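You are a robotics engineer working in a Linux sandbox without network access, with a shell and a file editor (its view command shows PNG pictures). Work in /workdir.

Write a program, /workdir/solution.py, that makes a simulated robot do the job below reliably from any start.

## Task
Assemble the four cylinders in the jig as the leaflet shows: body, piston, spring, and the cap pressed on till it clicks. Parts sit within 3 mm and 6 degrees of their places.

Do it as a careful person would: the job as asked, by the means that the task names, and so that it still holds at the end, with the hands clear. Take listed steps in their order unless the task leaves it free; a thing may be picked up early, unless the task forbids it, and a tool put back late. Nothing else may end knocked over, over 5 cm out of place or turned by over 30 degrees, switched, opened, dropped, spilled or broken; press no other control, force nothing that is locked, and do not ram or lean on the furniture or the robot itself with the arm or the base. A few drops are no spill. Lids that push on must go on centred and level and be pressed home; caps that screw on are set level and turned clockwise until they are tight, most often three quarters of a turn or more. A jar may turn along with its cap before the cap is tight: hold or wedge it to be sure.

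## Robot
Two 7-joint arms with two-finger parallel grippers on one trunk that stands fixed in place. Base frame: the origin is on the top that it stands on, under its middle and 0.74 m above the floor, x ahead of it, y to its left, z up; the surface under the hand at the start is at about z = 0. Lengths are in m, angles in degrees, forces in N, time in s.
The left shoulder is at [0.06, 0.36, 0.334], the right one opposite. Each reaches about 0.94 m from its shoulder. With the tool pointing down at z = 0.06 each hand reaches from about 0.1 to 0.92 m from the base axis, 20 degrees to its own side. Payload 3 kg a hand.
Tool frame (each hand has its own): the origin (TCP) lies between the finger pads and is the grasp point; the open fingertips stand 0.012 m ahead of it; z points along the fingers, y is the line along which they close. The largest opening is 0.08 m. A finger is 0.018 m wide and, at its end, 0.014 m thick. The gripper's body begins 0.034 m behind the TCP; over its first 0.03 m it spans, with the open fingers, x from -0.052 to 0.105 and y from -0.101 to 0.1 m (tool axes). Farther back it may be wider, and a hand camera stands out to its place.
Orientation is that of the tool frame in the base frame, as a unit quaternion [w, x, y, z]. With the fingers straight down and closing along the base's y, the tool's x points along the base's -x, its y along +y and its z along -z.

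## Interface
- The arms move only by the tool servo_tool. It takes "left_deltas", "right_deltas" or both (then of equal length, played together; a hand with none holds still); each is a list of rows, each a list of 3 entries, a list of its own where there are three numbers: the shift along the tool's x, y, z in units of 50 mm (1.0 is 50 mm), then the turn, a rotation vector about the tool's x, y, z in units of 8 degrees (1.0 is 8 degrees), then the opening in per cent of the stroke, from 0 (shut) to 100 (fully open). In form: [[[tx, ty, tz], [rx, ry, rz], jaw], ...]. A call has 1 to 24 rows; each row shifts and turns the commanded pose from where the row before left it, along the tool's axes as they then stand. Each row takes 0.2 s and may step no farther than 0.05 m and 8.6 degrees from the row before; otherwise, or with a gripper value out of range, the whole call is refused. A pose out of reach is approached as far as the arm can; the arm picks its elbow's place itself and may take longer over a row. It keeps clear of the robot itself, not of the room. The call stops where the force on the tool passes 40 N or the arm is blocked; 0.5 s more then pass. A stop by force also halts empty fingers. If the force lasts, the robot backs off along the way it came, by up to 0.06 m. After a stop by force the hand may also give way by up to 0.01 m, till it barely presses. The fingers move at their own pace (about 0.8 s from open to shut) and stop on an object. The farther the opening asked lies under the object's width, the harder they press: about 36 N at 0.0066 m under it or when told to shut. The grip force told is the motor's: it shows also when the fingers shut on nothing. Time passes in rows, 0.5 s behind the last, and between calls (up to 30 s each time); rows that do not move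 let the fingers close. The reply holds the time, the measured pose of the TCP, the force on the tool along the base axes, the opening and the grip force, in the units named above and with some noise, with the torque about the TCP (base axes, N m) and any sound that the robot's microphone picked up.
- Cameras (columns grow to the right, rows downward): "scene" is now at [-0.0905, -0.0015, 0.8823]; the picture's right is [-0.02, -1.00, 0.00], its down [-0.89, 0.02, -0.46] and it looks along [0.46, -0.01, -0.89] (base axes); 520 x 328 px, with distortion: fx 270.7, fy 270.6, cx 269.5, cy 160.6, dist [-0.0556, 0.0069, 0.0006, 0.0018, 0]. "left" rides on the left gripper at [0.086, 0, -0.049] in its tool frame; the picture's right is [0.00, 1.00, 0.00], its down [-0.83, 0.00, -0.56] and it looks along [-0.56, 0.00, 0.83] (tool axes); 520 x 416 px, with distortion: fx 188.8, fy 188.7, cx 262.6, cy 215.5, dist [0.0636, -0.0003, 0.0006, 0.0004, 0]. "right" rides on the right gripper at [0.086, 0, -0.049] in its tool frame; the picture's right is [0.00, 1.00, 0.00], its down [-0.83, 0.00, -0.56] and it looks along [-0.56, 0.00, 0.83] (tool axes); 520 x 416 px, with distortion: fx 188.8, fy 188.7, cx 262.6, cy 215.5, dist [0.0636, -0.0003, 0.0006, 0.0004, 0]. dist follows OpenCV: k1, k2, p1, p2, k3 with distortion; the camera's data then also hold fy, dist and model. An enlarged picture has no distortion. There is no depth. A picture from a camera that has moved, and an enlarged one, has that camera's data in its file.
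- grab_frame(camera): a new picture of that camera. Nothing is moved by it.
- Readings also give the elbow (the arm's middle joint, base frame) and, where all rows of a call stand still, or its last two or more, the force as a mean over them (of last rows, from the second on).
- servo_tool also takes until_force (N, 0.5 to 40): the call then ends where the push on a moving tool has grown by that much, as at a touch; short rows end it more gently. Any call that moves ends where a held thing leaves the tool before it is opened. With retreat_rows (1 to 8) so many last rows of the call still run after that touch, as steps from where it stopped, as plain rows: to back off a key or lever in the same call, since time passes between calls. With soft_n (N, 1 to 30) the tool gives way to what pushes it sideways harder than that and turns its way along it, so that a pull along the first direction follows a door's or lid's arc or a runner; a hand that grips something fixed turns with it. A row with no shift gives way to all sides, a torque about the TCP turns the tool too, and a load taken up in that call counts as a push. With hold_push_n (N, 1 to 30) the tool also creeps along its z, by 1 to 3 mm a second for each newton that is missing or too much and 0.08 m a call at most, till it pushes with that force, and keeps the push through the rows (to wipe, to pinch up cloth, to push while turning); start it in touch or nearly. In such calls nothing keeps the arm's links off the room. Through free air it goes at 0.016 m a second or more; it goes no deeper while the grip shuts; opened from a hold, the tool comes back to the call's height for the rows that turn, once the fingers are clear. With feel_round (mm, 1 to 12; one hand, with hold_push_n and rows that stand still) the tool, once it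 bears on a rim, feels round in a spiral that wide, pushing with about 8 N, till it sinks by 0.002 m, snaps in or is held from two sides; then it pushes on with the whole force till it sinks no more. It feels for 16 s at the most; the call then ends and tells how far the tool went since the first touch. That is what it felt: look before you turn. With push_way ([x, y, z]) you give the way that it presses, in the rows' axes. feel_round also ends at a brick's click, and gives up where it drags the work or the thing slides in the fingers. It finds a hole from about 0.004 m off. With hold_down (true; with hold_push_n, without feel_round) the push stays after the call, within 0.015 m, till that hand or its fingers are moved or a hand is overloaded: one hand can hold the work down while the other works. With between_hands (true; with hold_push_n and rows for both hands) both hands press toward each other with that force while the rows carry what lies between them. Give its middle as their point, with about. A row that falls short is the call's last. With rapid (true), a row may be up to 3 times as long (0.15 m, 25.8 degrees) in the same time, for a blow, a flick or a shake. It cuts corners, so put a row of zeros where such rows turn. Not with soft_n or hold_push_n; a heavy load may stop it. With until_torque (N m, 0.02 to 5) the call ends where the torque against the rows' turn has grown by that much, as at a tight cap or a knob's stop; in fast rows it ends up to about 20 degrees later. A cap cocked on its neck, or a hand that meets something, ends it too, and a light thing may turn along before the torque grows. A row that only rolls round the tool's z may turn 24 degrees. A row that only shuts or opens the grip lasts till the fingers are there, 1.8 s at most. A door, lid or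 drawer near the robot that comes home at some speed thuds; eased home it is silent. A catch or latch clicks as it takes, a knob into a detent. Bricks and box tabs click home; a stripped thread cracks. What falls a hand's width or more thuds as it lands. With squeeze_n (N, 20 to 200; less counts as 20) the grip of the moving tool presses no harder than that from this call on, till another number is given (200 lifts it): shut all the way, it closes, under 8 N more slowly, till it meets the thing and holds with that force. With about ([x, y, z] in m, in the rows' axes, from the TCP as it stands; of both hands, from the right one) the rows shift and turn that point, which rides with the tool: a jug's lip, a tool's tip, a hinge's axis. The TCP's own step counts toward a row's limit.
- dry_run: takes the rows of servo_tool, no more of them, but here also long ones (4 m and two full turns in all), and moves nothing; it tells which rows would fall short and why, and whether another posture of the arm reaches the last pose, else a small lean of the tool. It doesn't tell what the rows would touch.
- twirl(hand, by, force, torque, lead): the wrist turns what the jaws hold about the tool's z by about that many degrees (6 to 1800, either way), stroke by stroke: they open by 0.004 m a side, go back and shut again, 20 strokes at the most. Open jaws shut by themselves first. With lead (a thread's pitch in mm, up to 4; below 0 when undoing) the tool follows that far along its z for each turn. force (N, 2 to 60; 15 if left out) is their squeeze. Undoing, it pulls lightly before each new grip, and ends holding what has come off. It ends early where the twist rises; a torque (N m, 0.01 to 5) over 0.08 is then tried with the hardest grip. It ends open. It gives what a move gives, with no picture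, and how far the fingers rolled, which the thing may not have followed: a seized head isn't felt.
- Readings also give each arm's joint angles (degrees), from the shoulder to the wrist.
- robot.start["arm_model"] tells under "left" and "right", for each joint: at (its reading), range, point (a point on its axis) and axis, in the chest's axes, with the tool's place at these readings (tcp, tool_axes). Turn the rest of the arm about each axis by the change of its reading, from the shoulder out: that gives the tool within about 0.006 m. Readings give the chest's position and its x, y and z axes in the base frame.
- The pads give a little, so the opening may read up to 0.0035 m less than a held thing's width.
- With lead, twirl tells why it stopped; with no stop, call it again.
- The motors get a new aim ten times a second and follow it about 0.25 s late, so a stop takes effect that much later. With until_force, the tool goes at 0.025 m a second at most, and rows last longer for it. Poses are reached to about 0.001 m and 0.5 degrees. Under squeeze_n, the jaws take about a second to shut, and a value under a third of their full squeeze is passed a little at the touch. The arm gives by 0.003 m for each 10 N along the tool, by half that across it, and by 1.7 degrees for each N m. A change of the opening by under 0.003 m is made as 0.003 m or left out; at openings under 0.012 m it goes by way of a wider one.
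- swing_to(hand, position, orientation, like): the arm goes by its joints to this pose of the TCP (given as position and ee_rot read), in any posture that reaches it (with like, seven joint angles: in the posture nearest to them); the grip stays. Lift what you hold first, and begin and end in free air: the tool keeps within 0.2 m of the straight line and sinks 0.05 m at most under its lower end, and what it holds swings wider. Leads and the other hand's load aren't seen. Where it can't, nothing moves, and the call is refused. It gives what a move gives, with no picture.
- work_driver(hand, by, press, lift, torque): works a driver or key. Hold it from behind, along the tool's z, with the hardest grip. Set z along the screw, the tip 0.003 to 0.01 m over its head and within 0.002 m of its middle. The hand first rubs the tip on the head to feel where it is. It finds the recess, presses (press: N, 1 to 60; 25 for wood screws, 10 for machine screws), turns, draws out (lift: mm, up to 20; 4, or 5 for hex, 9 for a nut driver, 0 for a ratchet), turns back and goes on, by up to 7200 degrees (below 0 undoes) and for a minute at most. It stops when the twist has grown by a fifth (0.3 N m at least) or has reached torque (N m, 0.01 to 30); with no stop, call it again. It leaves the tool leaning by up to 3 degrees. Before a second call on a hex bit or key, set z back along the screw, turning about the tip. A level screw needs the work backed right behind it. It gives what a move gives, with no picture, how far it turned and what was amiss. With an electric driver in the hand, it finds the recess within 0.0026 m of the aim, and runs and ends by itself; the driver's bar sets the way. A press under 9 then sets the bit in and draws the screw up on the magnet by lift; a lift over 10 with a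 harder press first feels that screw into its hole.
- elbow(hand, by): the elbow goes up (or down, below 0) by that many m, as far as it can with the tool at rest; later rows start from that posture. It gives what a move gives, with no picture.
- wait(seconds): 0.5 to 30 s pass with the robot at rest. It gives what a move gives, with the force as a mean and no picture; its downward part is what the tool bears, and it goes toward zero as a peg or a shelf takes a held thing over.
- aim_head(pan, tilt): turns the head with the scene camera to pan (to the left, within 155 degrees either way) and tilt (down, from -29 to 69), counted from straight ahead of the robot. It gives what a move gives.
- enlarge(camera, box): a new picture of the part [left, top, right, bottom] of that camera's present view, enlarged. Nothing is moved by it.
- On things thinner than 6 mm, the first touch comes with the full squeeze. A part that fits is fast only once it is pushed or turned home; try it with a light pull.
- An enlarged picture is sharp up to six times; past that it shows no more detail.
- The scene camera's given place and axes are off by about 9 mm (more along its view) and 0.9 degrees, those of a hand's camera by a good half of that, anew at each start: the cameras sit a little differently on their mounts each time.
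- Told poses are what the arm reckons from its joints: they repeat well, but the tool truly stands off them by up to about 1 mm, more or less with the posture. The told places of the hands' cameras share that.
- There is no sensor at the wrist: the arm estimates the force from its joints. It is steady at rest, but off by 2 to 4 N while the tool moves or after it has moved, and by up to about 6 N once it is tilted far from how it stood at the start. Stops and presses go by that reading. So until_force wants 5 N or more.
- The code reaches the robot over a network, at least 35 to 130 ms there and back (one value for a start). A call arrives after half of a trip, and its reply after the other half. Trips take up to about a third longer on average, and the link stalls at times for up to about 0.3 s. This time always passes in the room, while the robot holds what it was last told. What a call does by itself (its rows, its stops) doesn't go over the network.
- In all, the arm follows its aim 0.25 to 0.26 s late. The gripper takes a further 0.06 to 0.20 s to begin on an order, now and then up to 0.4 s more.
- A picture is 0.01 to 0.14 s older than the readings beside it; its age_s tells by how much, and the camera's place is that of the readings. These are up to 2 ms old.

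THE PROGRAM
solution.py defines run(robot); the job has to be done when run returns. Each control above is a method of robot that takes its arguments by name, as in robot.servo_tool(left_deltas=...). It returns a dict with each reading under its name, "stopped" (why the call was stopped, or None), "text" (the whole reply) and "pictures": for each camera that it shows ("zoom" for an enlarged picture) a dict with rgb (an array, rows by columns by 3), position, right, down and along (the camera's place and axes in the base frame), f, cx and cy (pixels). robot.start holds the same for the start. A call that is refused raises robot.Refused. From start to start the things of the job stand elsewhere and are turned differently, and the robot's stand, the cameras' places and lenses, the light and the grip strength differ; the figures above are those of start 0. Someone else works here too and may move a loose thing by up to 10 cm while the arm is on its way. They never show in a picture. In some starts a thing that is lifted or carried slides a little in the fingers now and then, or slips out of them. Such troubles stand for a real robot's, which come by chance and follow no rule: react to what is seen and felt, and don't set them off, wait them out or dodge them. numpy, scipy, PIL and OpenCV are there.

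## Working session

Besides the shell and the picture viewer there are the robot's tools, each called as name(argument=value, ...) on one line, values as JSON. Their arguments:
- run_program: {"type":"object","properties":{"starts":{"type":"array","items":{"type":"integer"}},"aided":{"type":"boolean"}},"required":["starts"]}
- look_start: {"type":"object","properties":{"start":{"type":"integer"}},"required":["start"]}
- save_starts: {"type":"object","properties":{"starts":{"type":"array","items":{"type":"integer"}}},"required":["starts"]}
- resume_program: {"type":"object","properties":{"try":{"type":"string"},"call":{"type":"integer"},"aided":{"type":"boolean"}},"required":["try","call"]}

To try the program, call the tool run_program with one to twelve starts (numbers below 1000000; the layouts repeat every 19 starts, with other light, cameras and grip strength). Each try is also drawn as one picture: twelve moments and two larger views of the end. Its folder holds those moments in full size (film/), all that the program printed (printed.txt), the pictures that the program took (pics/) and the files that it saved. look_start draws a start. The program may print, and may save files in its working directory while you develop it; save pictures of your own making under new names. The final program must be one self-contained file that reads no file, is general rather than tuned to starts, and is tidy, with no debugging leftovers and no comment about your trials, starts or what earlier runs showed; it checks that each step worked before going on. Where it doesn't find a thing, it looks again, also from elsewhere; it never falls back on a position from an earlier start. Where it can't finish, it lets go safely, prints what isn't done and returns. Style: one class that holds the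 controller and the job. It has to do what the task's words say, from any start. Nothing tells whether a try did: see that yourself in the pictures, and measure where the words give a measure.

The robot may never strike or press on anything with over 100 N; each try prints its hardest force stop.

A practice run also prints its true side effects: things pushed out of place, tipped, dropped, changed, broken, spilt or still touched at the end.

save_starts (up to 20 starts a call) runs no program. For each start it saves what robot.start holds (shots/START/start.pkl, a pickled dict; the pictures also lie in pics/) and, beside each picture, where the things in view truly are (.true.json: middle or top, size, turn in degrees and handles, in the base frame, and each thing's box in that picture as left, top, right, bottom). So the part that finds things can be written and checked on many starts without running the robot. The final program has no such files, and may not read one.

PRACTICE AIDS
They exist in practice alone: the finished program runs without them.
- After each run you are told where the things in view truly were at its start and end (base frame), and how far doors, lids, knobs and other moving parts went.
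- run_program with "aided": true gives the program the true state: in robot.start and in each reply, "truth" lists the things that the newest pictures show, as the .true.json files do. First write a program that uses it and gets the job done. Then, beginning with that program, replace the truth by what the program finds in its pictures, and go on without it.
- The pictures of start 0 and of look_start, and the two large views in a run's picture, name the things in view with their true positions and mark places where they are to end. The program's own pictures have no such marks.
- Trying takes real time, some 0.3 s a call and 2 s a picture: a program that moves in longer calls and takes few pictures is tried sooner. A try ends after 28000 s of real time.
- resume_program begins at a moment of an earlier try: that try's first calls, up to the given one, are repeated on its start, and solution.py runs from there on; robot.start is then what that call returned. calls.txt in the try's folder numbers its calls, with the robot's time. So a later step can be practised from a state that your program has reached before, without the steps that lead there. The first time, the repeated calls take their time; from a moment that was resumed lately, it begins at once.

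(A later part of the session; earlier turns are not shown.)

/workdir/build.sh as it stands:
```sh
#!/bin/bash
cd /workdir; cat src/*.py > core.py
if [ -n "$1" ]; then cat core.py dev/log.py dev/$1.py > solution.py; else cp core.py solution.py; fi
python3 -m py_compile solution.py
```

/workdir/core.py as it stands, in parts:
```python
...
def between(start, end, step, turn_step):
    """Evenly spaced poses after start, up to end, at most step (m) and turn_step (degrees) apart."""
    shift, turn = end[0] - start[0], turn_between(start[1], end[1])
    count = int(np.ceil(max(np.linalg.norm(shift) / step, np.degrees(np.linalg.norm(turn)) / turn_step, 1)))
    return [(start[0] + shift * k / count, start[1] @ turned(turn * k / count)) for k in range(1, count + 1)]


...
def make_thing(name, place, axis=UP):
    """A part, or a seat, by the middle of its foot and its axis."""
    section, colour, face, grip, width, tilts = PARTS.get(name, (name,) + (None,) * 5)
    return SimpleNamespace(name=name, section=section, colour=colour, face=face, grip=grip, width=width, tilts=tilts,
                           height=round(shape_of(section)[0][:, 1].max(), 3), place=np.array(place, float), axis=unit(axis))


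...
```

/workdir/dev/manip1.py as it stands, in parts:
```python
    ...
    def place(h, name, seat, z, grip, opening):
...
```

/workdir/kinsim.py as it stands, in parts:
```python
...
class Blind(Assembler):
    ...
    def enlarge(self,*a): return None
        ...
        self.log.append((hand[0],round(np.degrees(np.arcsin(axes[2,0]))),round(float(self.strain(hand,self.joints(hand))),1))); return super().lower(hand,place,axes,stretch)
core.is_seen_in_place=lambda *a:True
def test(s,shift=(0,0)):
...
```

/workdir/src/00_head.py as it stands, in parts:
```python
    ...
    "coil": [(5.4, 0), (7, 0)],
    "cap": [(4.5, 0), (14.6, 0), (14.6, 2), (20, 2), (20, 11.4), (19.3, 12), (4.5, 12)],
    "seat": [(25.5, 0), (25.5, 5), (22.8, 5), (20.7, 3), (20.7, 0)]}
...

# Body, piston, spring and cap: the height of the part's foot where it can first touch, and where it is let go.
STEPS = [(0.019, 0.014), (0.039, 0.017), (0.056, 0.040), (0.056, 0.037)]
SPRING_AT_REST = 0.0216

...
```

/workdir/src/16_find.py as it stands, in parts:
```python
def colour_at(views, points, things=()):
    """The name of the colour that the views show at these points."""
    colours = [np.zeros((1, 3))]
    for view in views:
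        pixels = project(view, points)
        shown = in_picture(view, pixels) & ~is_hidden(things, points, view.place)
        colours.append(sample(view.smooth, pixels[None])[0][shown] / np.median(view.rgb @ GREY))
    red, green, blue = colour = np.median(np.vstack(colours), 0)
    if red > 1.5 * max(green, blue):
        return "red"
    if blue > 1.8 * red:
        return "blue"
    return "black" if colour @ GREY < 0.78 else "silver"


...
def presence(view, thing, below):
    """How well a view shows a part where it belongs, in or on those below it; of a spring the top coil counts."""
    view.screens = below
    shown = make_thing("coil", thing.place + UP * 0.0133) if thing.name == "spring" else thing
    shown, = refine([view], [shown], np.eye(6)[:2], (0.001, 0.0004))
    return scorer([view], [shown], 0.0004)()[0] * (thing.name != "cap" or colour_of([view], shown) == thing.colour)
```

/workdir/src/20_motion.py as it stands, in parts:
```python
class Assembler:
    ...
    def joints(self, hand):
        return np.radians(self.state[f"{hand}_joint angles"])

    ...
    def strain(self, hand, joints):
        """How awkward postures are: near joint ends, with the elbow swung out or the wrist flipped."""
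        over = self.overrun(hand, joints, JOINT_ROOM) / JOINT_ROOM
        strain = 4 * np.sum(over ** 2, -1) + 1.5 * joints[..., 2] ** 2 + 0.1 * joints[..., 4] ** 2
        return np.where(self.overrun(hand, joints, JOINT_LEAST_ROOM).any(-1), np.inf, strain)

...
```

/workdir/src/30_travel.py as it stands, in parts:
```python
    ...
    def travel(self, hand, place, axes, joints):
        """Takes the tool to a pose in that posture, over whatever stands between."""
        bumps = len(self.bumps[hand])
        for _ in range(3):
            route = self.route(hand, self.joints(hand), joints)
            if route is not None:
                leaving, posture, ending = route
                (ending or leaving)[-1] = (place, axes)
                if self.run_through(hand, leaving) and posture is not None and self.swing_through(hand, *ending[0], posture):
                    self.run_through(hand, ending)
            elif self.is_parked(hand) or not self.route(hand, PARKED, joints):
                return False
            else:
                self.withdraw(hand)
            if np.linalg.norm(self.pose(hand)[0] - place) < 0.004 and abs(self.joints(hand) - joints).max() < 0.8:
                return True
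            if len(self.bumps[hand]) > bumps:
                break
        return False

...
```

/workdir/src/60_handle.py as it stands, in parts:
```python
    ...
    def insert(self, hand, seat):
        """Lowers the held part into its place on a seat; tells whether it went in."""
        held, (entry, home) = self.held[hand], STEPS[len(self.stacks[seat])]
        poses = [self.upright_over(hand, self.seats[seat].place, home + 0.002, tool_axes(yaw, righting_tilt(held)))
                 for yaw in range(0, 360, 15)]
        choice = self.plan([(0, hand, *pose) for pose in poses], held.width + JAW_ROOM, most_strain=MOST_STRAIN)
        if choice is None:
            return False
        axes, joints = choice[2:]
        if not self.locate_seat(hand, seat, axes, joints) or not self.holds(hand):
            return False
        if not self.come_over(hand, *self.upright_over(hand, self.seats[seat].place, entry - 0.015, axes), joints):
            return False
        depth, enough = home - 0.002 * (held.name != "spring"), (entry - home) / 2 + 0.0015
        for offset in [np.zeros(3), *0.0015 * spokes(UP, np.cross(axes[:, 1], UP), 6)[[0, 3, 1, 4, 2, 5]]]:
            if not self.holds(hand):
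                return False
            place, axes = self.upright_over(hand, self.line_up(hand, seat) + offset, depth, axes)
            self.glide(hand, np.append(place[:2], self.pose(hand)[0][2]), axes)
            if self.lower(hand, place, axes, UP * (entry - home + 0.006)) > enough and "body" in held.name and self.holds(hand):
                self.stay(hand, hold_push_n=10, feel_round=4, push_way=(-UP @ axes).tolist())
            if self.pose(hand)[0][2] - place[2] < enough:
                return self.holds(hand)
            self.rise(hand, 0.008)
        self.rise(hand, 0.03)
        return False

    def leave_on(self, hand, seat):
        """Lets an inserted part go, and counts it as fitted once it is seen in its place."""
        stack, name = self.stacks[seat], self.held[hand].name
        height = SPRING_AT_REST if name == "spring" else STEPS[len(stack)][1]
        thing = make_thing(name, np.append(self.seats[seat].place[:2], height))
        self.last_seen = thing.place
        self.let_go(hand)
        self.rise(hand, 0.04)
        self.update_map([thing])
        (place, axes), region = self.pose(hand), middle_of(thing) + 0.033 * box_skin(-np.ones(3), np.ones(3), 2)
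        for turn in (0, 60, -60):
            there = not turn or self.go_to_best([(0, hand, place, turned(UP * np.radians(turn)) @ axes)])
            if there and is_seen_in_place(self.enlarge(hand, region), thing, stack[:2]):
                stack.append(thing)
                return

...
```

```bash
cd /workdir && python3 - <<'E'
import re
def sub(f,a,b):
    s=open(f).read(); assert s.count(a)==1,(f,a,s.count(a)); open(f,'w').write(s.replace(a,b))
sub('src/00_head.py','''# Body, piston, spring and cap: the height of the part's foot where it can first touch, and where it is let go.
STEPS = [(0.019, 0.014), (0.039, 0.017), (0.056, 0.040), (0.056, 0.037)]
''','''# Body, piston, spring and cap: the height of the part's foot where it can first touch and where it is let go,
# and the score from which on it counts as seen in its place.
STEPS = [(0.019, 0.014, 0.45), (0.039, 0.017, 0.4), (0.056, 0.040, 0.55), (0.056, 0.037, 0.45)]
''')
sub('src/00_head.py','''[(4.5, 0), (14.6, 0), (14.6, 2), (20, 2), (20, 11.4), (19.3, 12), (4.5, 12)]''','''[(4.5, 0), (14.6, 0), (14.6, 3.1), (19.3, 3.1), (19.9, 3.7), (19.9, 11.3), (19.3, 12), (4.5, 12)]''')
sub('src/60_handle.py','held, (entry, home) = self.held[hand]','held, (entry, home, _) = self.held[hand]')
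sub('src/60_handle.py','''        height = SPRING_AT_REST if name == "spring" else STEPS[len(stack)][1]
        thing = make_thing(name, np.append(self.seats[seat].place[:2], height))
''','''        _, home, score = STEPS[len(stack)]
        thing = make_thing(name, np.append(self.seats[seat].place[:2], SPRING_AT_REST if name == "spring" else home))
''')
sub('src/60_handle.py','if there and is_seen_in_place(self.enlarge(hand, region), thing, stack[:2]):','if there and presence(self.enlarge(hand, region), thing, stack[:2]) > score:')
sub('kinsim.py','core.is_seen_in_place=lambda *a:True','core.presence=lambda *a:1')
sub('src/16_find.py','blue > 1.8 * red','blue > 1.45 * red')
sub('src/20_motion.py','0.1 * joints[..., 4] ** 2','0.2 * joints[..., 4] ** 2')
E
grep -n "swing" runs/02[01]*/trace.txt | head -20; cat t53.py; cat t50.py
```

```text
runs/020_start2/trace.txt:351:  #451 swing_to t=615.9 right p=[0.6743, -0.0388, 0.3194] F=[-0.9, -0.4, 1.0] op=0.0213/0.0 q=[25. 28.  2. 81.  3. 73. -4.] stop=stopped (right hand): the force on the tool passed its limit at 59 N ( ['the right wrist leant on something, up to 27 N', 'hardest press of base, trunk or arm so far: 256 N', 'stopped (right hand): the force on the tool passed its limit at 59 N (the readings are from after the stop); the commanded pose is now the measured one']
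runs/020_start2/trace.txt:353:  #453 swing_to t=618.1 right p=[0.6729, -0.0365, 0.3165] F=[-0.7, -2.4, 0.3] op=0.0213/0.1 q=[25. 27.  3. 83.  2. 70. -8.] stop=stopped (right hand): the force on the tool passed its limit at 40 N ( ['hardest press of base, trunk or arm so far: 256 N', 'stopped (right hand): the force on the tool passed its limit at 40 N (the readings are from after the stop); the commanded pose is now the measured one']
runs/020_start2/trace.txt:355:  #455 swing_to t=620.4 right p=[0.6721, -0.0342, 0.3149] F=[-0.9, -0.9, -0.3] op=0.0213/0.2 q=[ 24.  26.   3.  84.   2.  68. -12.] stop=stopped (right hand): the force on the tool passed its limit at 40 N ( ['hardest press of base, trunk or arm so far: 256 N', 'stopped (right hand): the force on the tool passed its limit at 40 N (the readings are from after the stop); the commanded pose is now the measured one']
runs/020_start2/trace.txt:698:  #812 swing_to t=977.3 right p=[0.484, -0.3594, 0.5595] F=[-0.3, -0.1, 0.8] op=0.0069/27.0 q=[ -0. -22.   0. 108.   0.  94.  -0.] stop=None ['hardest press of base, trunk or arm so far: 256 N']
runs/020_start2/trace.txt:730:  #830 swing_to t=1021.1 left p=[0.3268, -0.3585, 0.1498] F=[2.0, 1.2, -0.4] op=0.0069/29.2 q=[67. 62.  4. 47. -3. 79. 10.] stop=None ['hardest press of base, trunk or arm so far: 256 N']
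runs/020_start2/trace.txt:751:  #846 swing_to t=1052.0 left p=[0.1513, -0.0227, 0.1501] F=[-0.1, 0.1, -0.9] op=0.0269/0.1 q=[  66.   -2.    6.  152.   30.   41. -133.] stop=None ['hardest press of base, trunk or arm so far: 256 N']
runs/020_start2/trace.txt:777:  #864 swing_to t=1084.8 left p=[0.5496, -0.1279, 0.216] F=[0.7, 0.1, 1.7] op=0.0281/0.0 q=[41. 33.  2. 89.  7. 61. 70.] stop=None ['hardest press of base, trunk or arm so far: 256 N']
runs/020_start2/trace.txt:822:  #895 swing_to REFUSED it found no way there; nothing moved
runs/020_start2/trace.txt:824:  #897 swing_to REFUSED it found no way there; nothing moved
runs/020_start2/trace.txt:826:  #899 swing_to REFUSED it found no way there; nothing moved
runs/020_start2/trace.txt:832:  #901 swing_to t=1143.2 right p=[0.2603, 0.0102, 0.1504] F=[0.3, -1.8, -0.6] op=0.013/26.0 q=[137. -12. -81. 155. -44.  24.  66.] stop=None ['hardest press of base, trunk or arm so far: 256 N']
runs/020_start2/trace.txt:835:  #904 swing_to t=1148.3 right p=[0.2603, 0.0103, 0.1507] F=[0.5, -1.3, 1.4] op=0.013/25.7 q=[137. -12. -80. 155. -44.  24.  66.] stop=None ['hardest press of base, trunk or arm so far: 256 N']
runs/020_start2/trace.txt:838:  #907 swing_to t=1153.5 right p=[0.2602, 0.0099, 0.15] F=[0.6, -1.0, -0.3] op=0.013/26.0 q=[137. -12. -81. 155. -44.  24.  66.] stop=None ['hardest press of base, trunk or arm so far: 256 N']
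runs/020_start2/trace.txt:846:  #911 swing_to t=1161.8 right p=[0.2602, 0.0104, 0.1499] F=[0.0, -0.9, 1.3] op=0.013/25.7 q=[ 34.  -3.  27. 158. -12.  17.  43.] stop=None ['hardest press of base, trunk or arm so far: 256 N']
runs/020_start5/trace.txt:212:  #402 swing_to t=602.1 right p=[0.4831, -0.3593, 0.5602] F=[-1.6, -0.7, 2.4] op=0.0268/0.1 q=[  1. -22.  -1. 108.  -0.  94.   1.] stop=None ['hardest press of base, trunk or arm so far: 124 N']
runs/020_start5/trace.txt:216:  #404 swing_to t=606.9 right p=[0.5376, -0.3753, 0.15] F=[-2.0, -0.1, 2.2] op=0.0268/0.1 q=[  3.   7.   0. 142. 124.   8.  47.] stop=None ['hardest press of base, trunk or arm so far: 124 N']
runs/020_start5/trace.txt:230:  #413 swing_to t=624.6 right p=[0.4832, -0.36, 0.5598] F=[-2.7, 0.5, 2.0] op=0.0123/31.3 q=[  0. -22.   0. 108.  -0.  94.   0.] stop=None ['hardest press of base, trunk or arm so far: 124 N']
runs/020_start5/trace.txt:233:  #415 swing_to t=629.6 right p=[0.4996, -0.1691, 0.1501] F=[-2.1, -0.1, 1.4] op=0.0123/30.9 q=[ 99.  17. -65. 152.  34.   4.   3.] stop=None ['hardest press of base, trunk or arm so far: 124 N']
runs/020_start5/trace.txt:244:  #422 swing_to t=643.1 right p=[0.4835, -0.3602, 0.5608] F=[-2.2, -0.9, 1.6] op=0.0243/0.1 q=[  0. -22.  -0. 108.   0.  94.   0.] stop=None ['hardest press of base, trunk or arm so far: 124 N']
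runs/020_start5/trace.txt:253:  #430 swing_to t=658.5 left p=[0.5286, -0.1652, 0.2901] F=[-0.4, -1.1, -1.4] op=0.08/0.0 q=[47. 34. -0. 75.  6. 76. 45.] stop=None ['hardest press of base, trunk or arm so far: 124 N']
from rl import *
import core
from mont import mont
D=[]
for d in glob.glob('runs/02[01]_*'):
    L=load(d); seen=set()
    for ci in calls(L,'insert'):
        cs=[c for c in calls(L,'line_up') if ci['n0']<c['n']<=ci['n']][:1]
        for c in cs:
            h,seat=c['args']
            for v in pics(L,c):
                th=carried(c['held'][h],*tool(v.l,h)); D.append((d[-8:],c['n'],v,th,tool(v.l,h),v.l['state'][h+'_opening'],nearest(v.l,th),c['held'][h]))
pickle.dump(D,open('cache/held.pkl','wb'))
for name in PARTS:
    E=[x for x in D if x[3].name==name]; print(name,len(E),'opening',np.round(np.percentile([x[5] for x in E],[0,50,100]),4),E[0][6] and E[0][6]['size'])
E=[x for x in D if x[3].name=='cap']
ims=[]
for x in E[:40:7]:
    v,th=x[2:4]; u=project(v,middle_of(th)); im=draw(v,refine([v],[th],np.array([[*x[4][1][:,1],0,0,0],[*UP,0,0,0]])),2); ims.append(cv2.getRectSubPix(im,(400,340),(float(u[0]*2),float(u[1]*2))))
mont(ims,'v/a.png',3)
from rl import *
import collections
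O=collections.defaultdict(list)
for d in sum([glob.glob(f'runs/{int(r):03d}_*') for r in sys.argv[1:]],[]):
    L=load(d); W=[c for c in calls(L,'add_part')][-1]['stacks']
    for c in calls(L,'leave_on')+calls(L,'insert'):
        h,seat=c['args'][:2]; name=c['held'][h].name; step=0 if 'body' in name else 1 if 'piston' in name else 2 if name=='spring' else 3
        have=step+(c['call']=='leave_on')
        colour=('black','red','silver','black')[seat]; names=[colour+' body','silver piston' if colour=='black' else 'black piston','spring','cap']
        xy=c['seats'][seat].place[:2]; T=[make_thing(n,np.append(xy,z)) for n,z in zip(names,(0.014,0.017,SPRING_AT_REST,0.037))]
        for v in pics(L,c,'leave_on' if c['call']=='leave_on' else 'measure'):
            e=v.place-T[0].place; el=int(np.degrees(np.arctan2(e[2],np.hypot(*e[:2]))))
            for k in (have-1,have):
                if 0<=k<4: O[k,k<have,c['call']].append((round(float(presence(v,T[k],T[:min(k,2)])),2),el,d[-8:],v.l['n']))
for k in sorted(O): print(k,len(O[k]),sorted(O[k],reverse=not k[1])[:4])
```

```bash
cd /workdir && python3 - <<'E'
def sub(f,a,b):
    s=open(f).read(); assert s.count(a)==1,(f,a,s.count(a)); open(f,'w').write(s.replace(a,b))
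sub('src/30_travel.py','''        """Takes the tool to a pose in that posture, over whatever stands between."""
        bumps = len(self.bumps[hand])
        for _ in range(3):
            route = self.route(hand, self.joints(hand), joints)
            if route is not None:
''','''        """Takes the tool to a pose in that posture, over whatever stands between; at need by way of the parked posture."""
        bumps = len(self.bumps[hand])
        for direct in (True, True, False, True):
            route = self.route(hand, self.joints(hand), joints) if direct else None
            if route is not None:
''')
E
./build.sh trace && cat t54.py && timeout 500 python3 t54.py 2>&1 | tail -30
```

```text
from rl import *
import core
D=pickle.load(open('cache/held.pkl','rb'))
def total(E,name,sec):
    core.SECTIONS[name]=sec; core.shape_of.cache_clear(); o=[]
    for x in E:
        v,th=x[2:4]; th=make_thing(th.name,th.place,th.axis); a=x[4][1][:,1]
        f=refine([v],[th],np.array([[*a,0,0,0],[*UP,0,0,0],[*np.cross(a,UP),0,0,0]]),(0.0005,0.00015)); o.append((scorer([v],f,0.00015)()[0],(f[0].place-th.place)[2]*1e3,(f[0].place-th.place)@np.cross(a,UP)*1e3))
    o=np.array(o); return np.round(o.mean(0),3),np.round(o.std(0),2)
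E=[x for x in D if x[3].name=='cap'][::2]

for sec in ([(19.4,3.1),(20,3.7),(20,11.4),(19.3,12)],[(20,3.7),(20,11.4),(19.3,12)],[(19.8,3.7),(19.8,11.4),(19.2,12)],[(20,3.7),(20,11.3),(19.2,12)],[(19.9,3.7),(19.9,11.3),(19.3,12)]):
    print(sec,*total(E,'cap',[(4.5,0),(14.6,0),(14.6,sec[0][1])]+sec+[(4.5,12)]))
for name in PARTS:
    sec=PARTS[name][0]; print(name,*total([x for x in D if x[3].name==name],sec,core.SECTIONS[sec]))
[(19.4, 3.1), (20, 3.7), (20, 11.4), (19.3, 12)] [ 0.641 -0.541  0.358] [0.09 1.49 0.59]
[(20, 3.7), (20, 11.4), (19.3, 12)] [ 0.626 -0.525  0.33 ] [0.1  1.6  0.52]
[(19.8, 3.7), (19.8, 11.4), (19.2, 12)] [ 0.632 -0.394  0.386] [0.1  0.78 2.72]
[(20, 3.7), (20, 11.3), (19.2, 12)] [ 0.614 -0.381  0.202] [0.1  1.56 0.51]
[(19.9, 3.7), (19.9, 11.3), (19.3, 12)] [ 0.631 -0.349  0.159] [0.1  1.54 0.51]
black body [ 0.617 -0.209  0.688] [0.08 0.64 0.62]
red body [ 0.663 -0.503  0.722] [0.04 1.43 0.9 ]
silver body [ 0.613 -0.27   0.702] [0.06 0.61 0.37]
cap [ 0.65  -0.404  0.11 ] [0.08 1.18 0.51]
silver piston [ 0.488 -0.276  0.35 ] [0.08 0.81 0.64]
black piston [ 0.584 -0.794  0.905] [0.05 1.38 0.63]
spring [ 0.384 -4.329  5.174] [0.05 3.58 3.45]
```

run_program(starts=[4,6,9,11,15,18], aided=true)

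```text
start 4: the simulator could not run this start; take another

start 6: the program did not end by itself; ended at 115 s after 118 calls; force stops 0; side effects: none; picture: runs/022_start6/film.png
truly, at the start (base frame, m): black cylinder body middle [0.375, 0.281, 0.041], turned -85.0 degrees; small silver piston middle [0.339, -0.136, 0.024], turned -80.0 degrees; red cylinder body middle [0.444, 0.42, 0.017], turned -68.0 degrees; large black piston middle [0.221, -0.157, 0.024], turned -80.0 degrees; return spring middle [0.515, 0.184, 0.007], turned -172.0 degrees; silver cylinder body middle [0.31, 0.366, 0.017], turned -68.0 degrees; large black piston middle [0.398, -0.126, 0.024], turned -80.0 degrees; return spring middle [0.467, -0.059, 0.007], turned -96.0 degrees; black cylinder body middle [0.377, 0.393, 0.017], turned -68.0 degrees; small silver piston middle [0.28, -0.147, 0.024], turned -80.0 degrees; blue end cap middle [0.232, -0.309, 0.01], turned -81.0 degrees; blue end cap middle [0.299, -0.298, 0.01], turned -81.0 degrees; blue end cap middle [0.366, -0.287, 0.01], turned -81.0 degrees; blue end cap middle [0.434, -0.276, 0.01], turned -81.0 degrees; leaflet middle [0.646, 0.026, 0.133], turned -92.0 degrees; pressure gauge middle [0.473, 0.537, 0.027], turned -90.0 degrees
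truly, at the end (base frame, m): black cylinder body middle [0.375, 0.281, 0.041], turned -85.0 degrees; small silver piston middle [0.339, -0.136, 0.024], turned -80.0 degrees; return spring middle [0.313, -0.173, 0.011], turned -156.0 degrees; red cylinder body middle [0.444, 0.42, 0.017], turned -68.0 degrees; large black piston middle [0.221, -0.157, 0.024], turned -80.0 degrees; return spring middle [0.515, 0.184, 0.007], turned -172.0 degrees; silver cylinder body middle [0.31, 0.366, 0.017], turned -68.0 degrees; large black piston middle [0.398, -0.126, 0.024], turned -80.0 degrees; return spring middle [0.467, -0.059, 0.007], turned -96.0 degrees; black cylinder body middle [0.377, 0.393, 0.017], turned -68.0 degrees; small silver piston middle [0.28, -0.147, 0.024], turned -80.0 degrees; return spring middle [0.369, 0.03, 0.007], turned 33.0 degrees; blue end cap middle [0.232, -0.309, 0.01], turned -81.0 degrees; blue end cap middle [0.299, -0.298, 0.01], turned -81.0 degrees; blue end cap middle [0.366, -0.287, 0.01], turned -81.0 degrees; blue end cap middle [0.434, -0.276, 0.01], turned -81.0 degrees

start 9: the program ran to its end; ended at 915 s after 517 calls; force stops 0; side effects: none; picture: runs/022_start9/film.png
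truly, at the start (base frame, m): black cylinder body middle [0.318, 0.28, 0.041], turned -90.0 degrees; small silver piston middle [0.31, -0.155, 0.024], turned -90.0 degrees; return spring middle [0.389, -0.056, 0.007], turned 129.0 degrees; red cylinder body middle [0.456, 0.389, 0.017], turned -91.0 degrees; large black piston middle [0.19, -0.155, 0.024], turned -90.0 degrees; silver cylinder body middle [0.312, 0.391, 0.017], turned -91.0 degrees; large black piston middle [0.37, -0.154, 0.024], turned -90.0 degrees; return spring middle [0.446, 0.102, 0.007], turned 20.0 degrees; black cylinder body middle [0.384, 0.39, 0.017], turned -91.0 degrees; small silver piston middle [0.25, -0.155, 0.024], turned -90.0 degrees; blue end cap middle [0.212, -0.305, 0.01], turned -81.0 degrees; blue end cap middle [0.279, -0.294, 0.01], turned -81.0 degrees; blue end cap middle [0.347, -0.284, 0.01], turned -81.0 degrees; blue end cap middle [0.414, -0.274, 0.01], turned -81.0 degrees; leaflet middle [0.592, 0.02, 0.133], turned -90.0 degrees; pressure gauge middle [0.423, 0.537, 0.027], turned -90.0 degrees
truly, at the end (base frame, m): black cylinder body middle [0.248, 0.182, 0.027], turned -73.0 degrees; small silver piston middle [0.248, -0.021, 0.037], turned -104.0 degrees; return spring middle [0.249, 0.047, 0.029], turned 158.0 degrees; red cylinder body middle [0.248, 0.114, 0.027], turned -166.0 degrees; silver cylinder body middle [0.248, 0.046, 0.027], turned -16.0 degrees; large black piston middle [0.249, 0.046, 0.037], turned -90.0 degrees; return spring middle [0.249, -0.021, 0.029], turned 64.0 degrees; black cylinder body middle [0.249, -0.022, 0.027], turned -150.0 degrees; blue end cap middle [0.248, 0.045, 0.043], turned -170.0 degrees; blue end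 cap middle [0.248, 0.114, 0.043], turned -112.0 degrees; blue end cap middle [0.248, 0.182, 0.043], turned -51.0 degrees; blue end cap middle [0.249, -0.022, 0.043], turned -21.0 degrees
stacks [4, 4, 4, 4] pressed [0, 1, 2, 3] calls 517 pics 133 time 915.2 bumps 0 withdraw@395 withdraw@396 search_near@398

start 11: the program ran to its end; ended at 895 s after 524 calls; force stops 0; side effects: none; picture: runs/022_start11/film.png
truly, at the start (base frame, m): black cylinder body middle [0.375, 0.276, 0.041], turned -89.0 degrees; small silver piston middle [0.335, -0.144, 0.024], turned -90.0 degrees; red cylinder body middle [0.499, 0.418, 0.017], turned -81.0 degrees; large black piston middle [0.215, -0.143, 0.024], turned -90.0 degrees; silver cylinder body middle [0.357, 0.396, 0.017], turned -81.0 degrees; large black piston middle [0.395, -0.144, 0.024], turned -90.0 degrees; return spring middle [0.458, -0.134, 0.007], turned -73.0 degrees; black cylinder body middle [0.428, 0.407, 0.017], turned -81.0 degrees; small silver piston middle [0.275, -0.143, 0.024], turned -90.0 degrees; blue end cap middle [0.202, -0.276, 0.01], turned -110.0 degrees; blue end cap middle [0.266, -0.3, 0.01], turned -110.0 degrees; blue end cap middle [0.33, -0.323, 0.01], turned -110.0 degrees; blue end cap middle [0.394, -0.346, 0.01], turned -110.0 degrees; leaflet middle [0.639, 0.032, 0.133], turned -89.0 degrees; pressure gauge middle [0.473, 0.537, 0.027], turned -90.0 degrees; green air coupling middle [0.473, 0.593, 0.027], turned -90.0 degrees
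truly, at the end (base frame, m): black cylinder body middle [0.298, 0.182, 0.027], turned -60.0 degrees; small silver piston middle [0.298, -0.022, 0.037], turned -90.0 degrees; return spring middle [0.299, 0.113, 0.029], turned -141.0 degrees; red cylinder body middle [0.298, 0.113, 0.027], turned -158.0 degrees; large black piston middle [0.298, 0.113, 0.037], turned -75.0 degrees; silver cylinder body middle [0.299, 0.046, 0.027], turned -66.0 degrees; large black piston middle [0.299, 0.046, 0.037], turned -107.0 degrees; black cylinder body middle [0.298, -0.022, 0.027], turned -130.0 degrees; return spring middle [0.298, 0.182, 0.029], turned 40.0 degrees; blue end cap middle [0.298, 0.183, 0.043], turned -155.0 degrees; blue end cap middle [0.298, 0.113, 0.042], turned 145.0 degrees; blue end cap middle [0.299, 0.046, 0.042], turned -140.0 degrees; blue end cap middle [0.299, -0.022, 0.043], turned 175.0 degrees
stacks [4, 4, 4, 4] pressed [0, 1, 2, 3] calls 524 pics 129 time 894.9 bumps 0 withdraw@166 withdraw@381

start 15: the program ran to its end; ended at 979 s after 593 calls; force stops 0; side effects: none; picture: runs/022_start15/film.png
truly, at the start (base frame, m): black cylinder body middle [0.368, 0.28, 0.041], turned -90.0 degrees; small silver piston middle [0.385, -0.151, 0.024], turned -90.0 degrees; return spring middle [0.368, 0.073, 0.007], turned -92.0 degrees; red cylinder body middle [0.397, 0.396, 0.017], turned -105.0 degrees; large black piston middle [0.265, -0.151, 0.024], turned -90.0 degrees; return spring middle [0.39, -0.183, 0.011], turned -167.0 degrees; silver cylinder body middle [0.257, 0.433, 0.017], turned -105.0 degrees; large black piston middle [0.445, -0.151, 0.024], turned -90.0 degrees; return spring middle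 [0.436, 0.209, 0.007], turned 90.0 degrees; black cylinder body middle [0.327, 0.414, 0.017], turned -105.0 degrees; small silver piston middle [0.325, -0.151, 0.024], turned -90.0 degrees; return spring middle [0.46, 0.048, 0.007], turned 86.0 degrees; blue end cap middle [0.253, -0.334, 0.01], turned -71.0 degrees; blue end cap middle [0.318, -0.312, 0.01], turned -71.0 degrees; blue end cap middle [0.382, -0.29, 0.01], turned -71.0 degrees; blue end cap middle [0.446, -0.269, 0.01], turned -71.0 degrees
truly, at the end (base frame, m): black cylinder body middle [0.298, 0.182, 0.027], turned -107.0 degrees; small silver piston middle [0.299, -0.022, 0.037], turned -46.0 degrees; red cylinder body middle [0.298, 0.114, 0.027], turned -104.0 degrees; large black piston middle [0.297, 0.114, 0.037], turned -60.0 degrees; silver cylinder body middle [0.298, 0.046, 0.027], turned -59.0 degrees; large black piston middle [0.299, 0.045, 0.037], turned -30.0 degrees; black cylinder body middle [0.299, -0.022, 0.027], turned -83.0 degrees; small silver piston middle [0.298, 0.182, 0.037], turned -45.0 degrees; return spring middle [0.3, -0.021, 0.029], turned 171.0 degrees; blue end cap middle [0.299, -0.022, 0.043], turned -87.0 degrees; blue end cap middle [0.298, 0.045, 0.043], turned -86.0 degrees; blue end cap middle [0.298, 0.114, 0.042], turned -27.0 degrees; blue end cap middle [0.298, 0.182, 0.042], turned 93.0 degrees
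stacks [4, 4, 4, 4] pressed [0, 1, 2, 3] calls 593 pics 147 time 979.5 bumps 0 withdraw@181 withdraw@197 search_near@363 search_near@384 search_near@402 put_down@423 withdraw@462

start 18: the program ran to its end; ended at 904 s after 534 calls; force stops 0; side effects: none; picture: runs/022_start18/film.png
truly, at the start (base frame, m): black cylinder body middle [0.368, 0.18, 0.041], turned -90.0 degrees; small silver piston middle [0.352, -0.233, 0.024], turned -99.0 degrees; return spring middle [0.502, 0.07, 0.007], turned -101.0 degrees; red cylinder body middle [0.433, 0.293, 0.017], turned -85.0 degrees; large black piston middle [0.233, -0.215, 0.024], turned -99.0 degrees; silver cylinder body middle [0.29, 0.282, 0.017], turned -85.0 degrees; large black piston middle [0.411, -0.242, 0.024], turned -99.0 degrees; black cylinder body middle [0.362, 0.287, 0.017], turned -85.0 degrees; small silver piston middle [0.292, -0.224, 0.024], turned -99.0 degrees; blue end cap middle [0.334, -0.387, 0.01], turned -83.0 degrees; blue end cap middle [0.401, -0.379, 0.01], turned -83.0 degrees; blue end cap middle [0.469, -0.371, 0.01], turned -83.0 degrees; blue end cap middle [0.537, -0.363, 0.01], turned -83.0 degrees; leaflet middle [0.642, -0.08, 0.133], turned -90.0 degrees; pressure gauge middle [0.473, 0.437, 0.027], turned -90.0 degrees; long white tray middle [0.435, -0.375, 0.005], turned -83.0 degrees
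truly, at the end (base frame, m): black cylinder body middle [0.298, 0.082, 0.027], turned -134.0 degrees; small silver piston middle [0.297, -0.121, 0.037], turned -84.0 degrees; return spring middle [0.299, -0.054, 0.029], turned -102.0 degrees; red cylinder body middle [0.298, 0.014, 0.027], turned -85.0 degrees; large black piston middle [0.298, 0.014, 0.037], turned -101.0 degrees; return spring middle [0.297, -0.122, 0.029], turned 127.0 degrees; silver cylinder body middle [0.298, -0.055, 0.027], turned -56.0 degrees; large black piston middle [0.298, -0.054, 0.037], turned -79.0 degrees; return spring middle [0.298, 0.082, 0.029], turned -105.0 degrees; black cylinder body middle [0.298, -0.122, 0.027], turned -175.0 degrees; small silver piston middle [0.299, 0.082, 0.037], turned 50.0 degrees; return spring middle [0.298, 0.014, 0.029], turned -117.0 degrees; blue end cap middle [0.298, 0.081, 0.043], turned 67.0 degrees; blue end cap middle [0.298, 0.014, 0.042], turned -84.0 degrees; blue end cap middle [0.298, -0.055, 0.043], turned -39.0 degrees; blue end cap middle [0.298, -0.121, 0.043], turned 51.0 degrees
stacks [4, 4, 4, 4] pressed [0, 1, 2, 3] calls 534 pics 135 time 904.0 bumps 0 withdraw@164 withdraw@169 search_near@158 put_down@367
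```

```bash
cd /workdir; ls runs | tail; ls -la runs/022_start6 runs/022_start4; cat runs/022_start6/printed.txt | tail -20; cat runs/022_start6/trace.txt | tail -20 | cut -c1-250; tail -8 runs/022_start6/calls.txt | cut -c1-250; free -m
```

```text
021_start1
021_start2
021_start5
021_start8
022_start11
022_start15
022_start18
022_start4
022_start6
022_start9
runs/022_start4:
total 18012
drwxr-xr-x  4 agent agent     4096 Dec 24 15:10 .
drwxr-xr-x 59 agent agent     4096 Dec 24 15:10 ..
drwxr-xr-x  2 agent agent     4096 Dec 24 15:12 .link
-rw-r--r--  1 agent agent 18327987 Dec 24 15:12 log.pkl
drwxr-xr-x  2 agent agent     4096 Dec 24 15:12 pics
-rw-r--r--  1 agent agent        0 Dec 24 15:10 printed.txt
-rw-r--r--  1 agent agent    89899 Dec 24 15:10 solution.py
-rw-r--r--  1 agent agent       71 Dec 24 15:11 trace.txt

runs/022_start6:
total 17172
drwxr-xr-x  4 agent agent     4096 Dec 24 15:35 .
drwxr-xr-x 59 agent agent     4096 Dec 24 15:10 ..
-rw-r--r--  1 agent agent     2418 Jan  1  1970 calls.txt
drwxr-xr-x  2 agent agent     4096 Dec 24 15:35 film
-rw-r--r--  1 agent agent  1419798 Jan  1  1970 film.png
-rw-r--r--  1 agent agent 16047943 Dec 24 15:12 log.pkl
drwxr-xr-x  2 agent agent     4096 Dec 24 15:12 pics
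-rw-r--r--  1 agent agent        0 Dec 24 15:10 printed.txt
-rw-r--r--  1 agent agent    89899 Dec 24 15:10 solution.py
-rw-r--r--  1 agent agent       71 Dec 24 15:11 trace.txt
  #3-21 t=29 cpu0.6 calibrate -> 6
  #63-77 t=84 cpu0.5 calibrate -> 6
111 110.8 s grab_frame
112 110.9 s enlarge
113 112.3 s servo_tool
114 112.4 s grab_frame
115 112.6 s enlarge
116 114.3 s servo_tool
117 114.4 s grab_frame
118 114.6 s enlarge
               total        used        free      shared  buff/cache   available
Mem:            3984         373        3422          13         415        3611
Swap:              0           0           0
```

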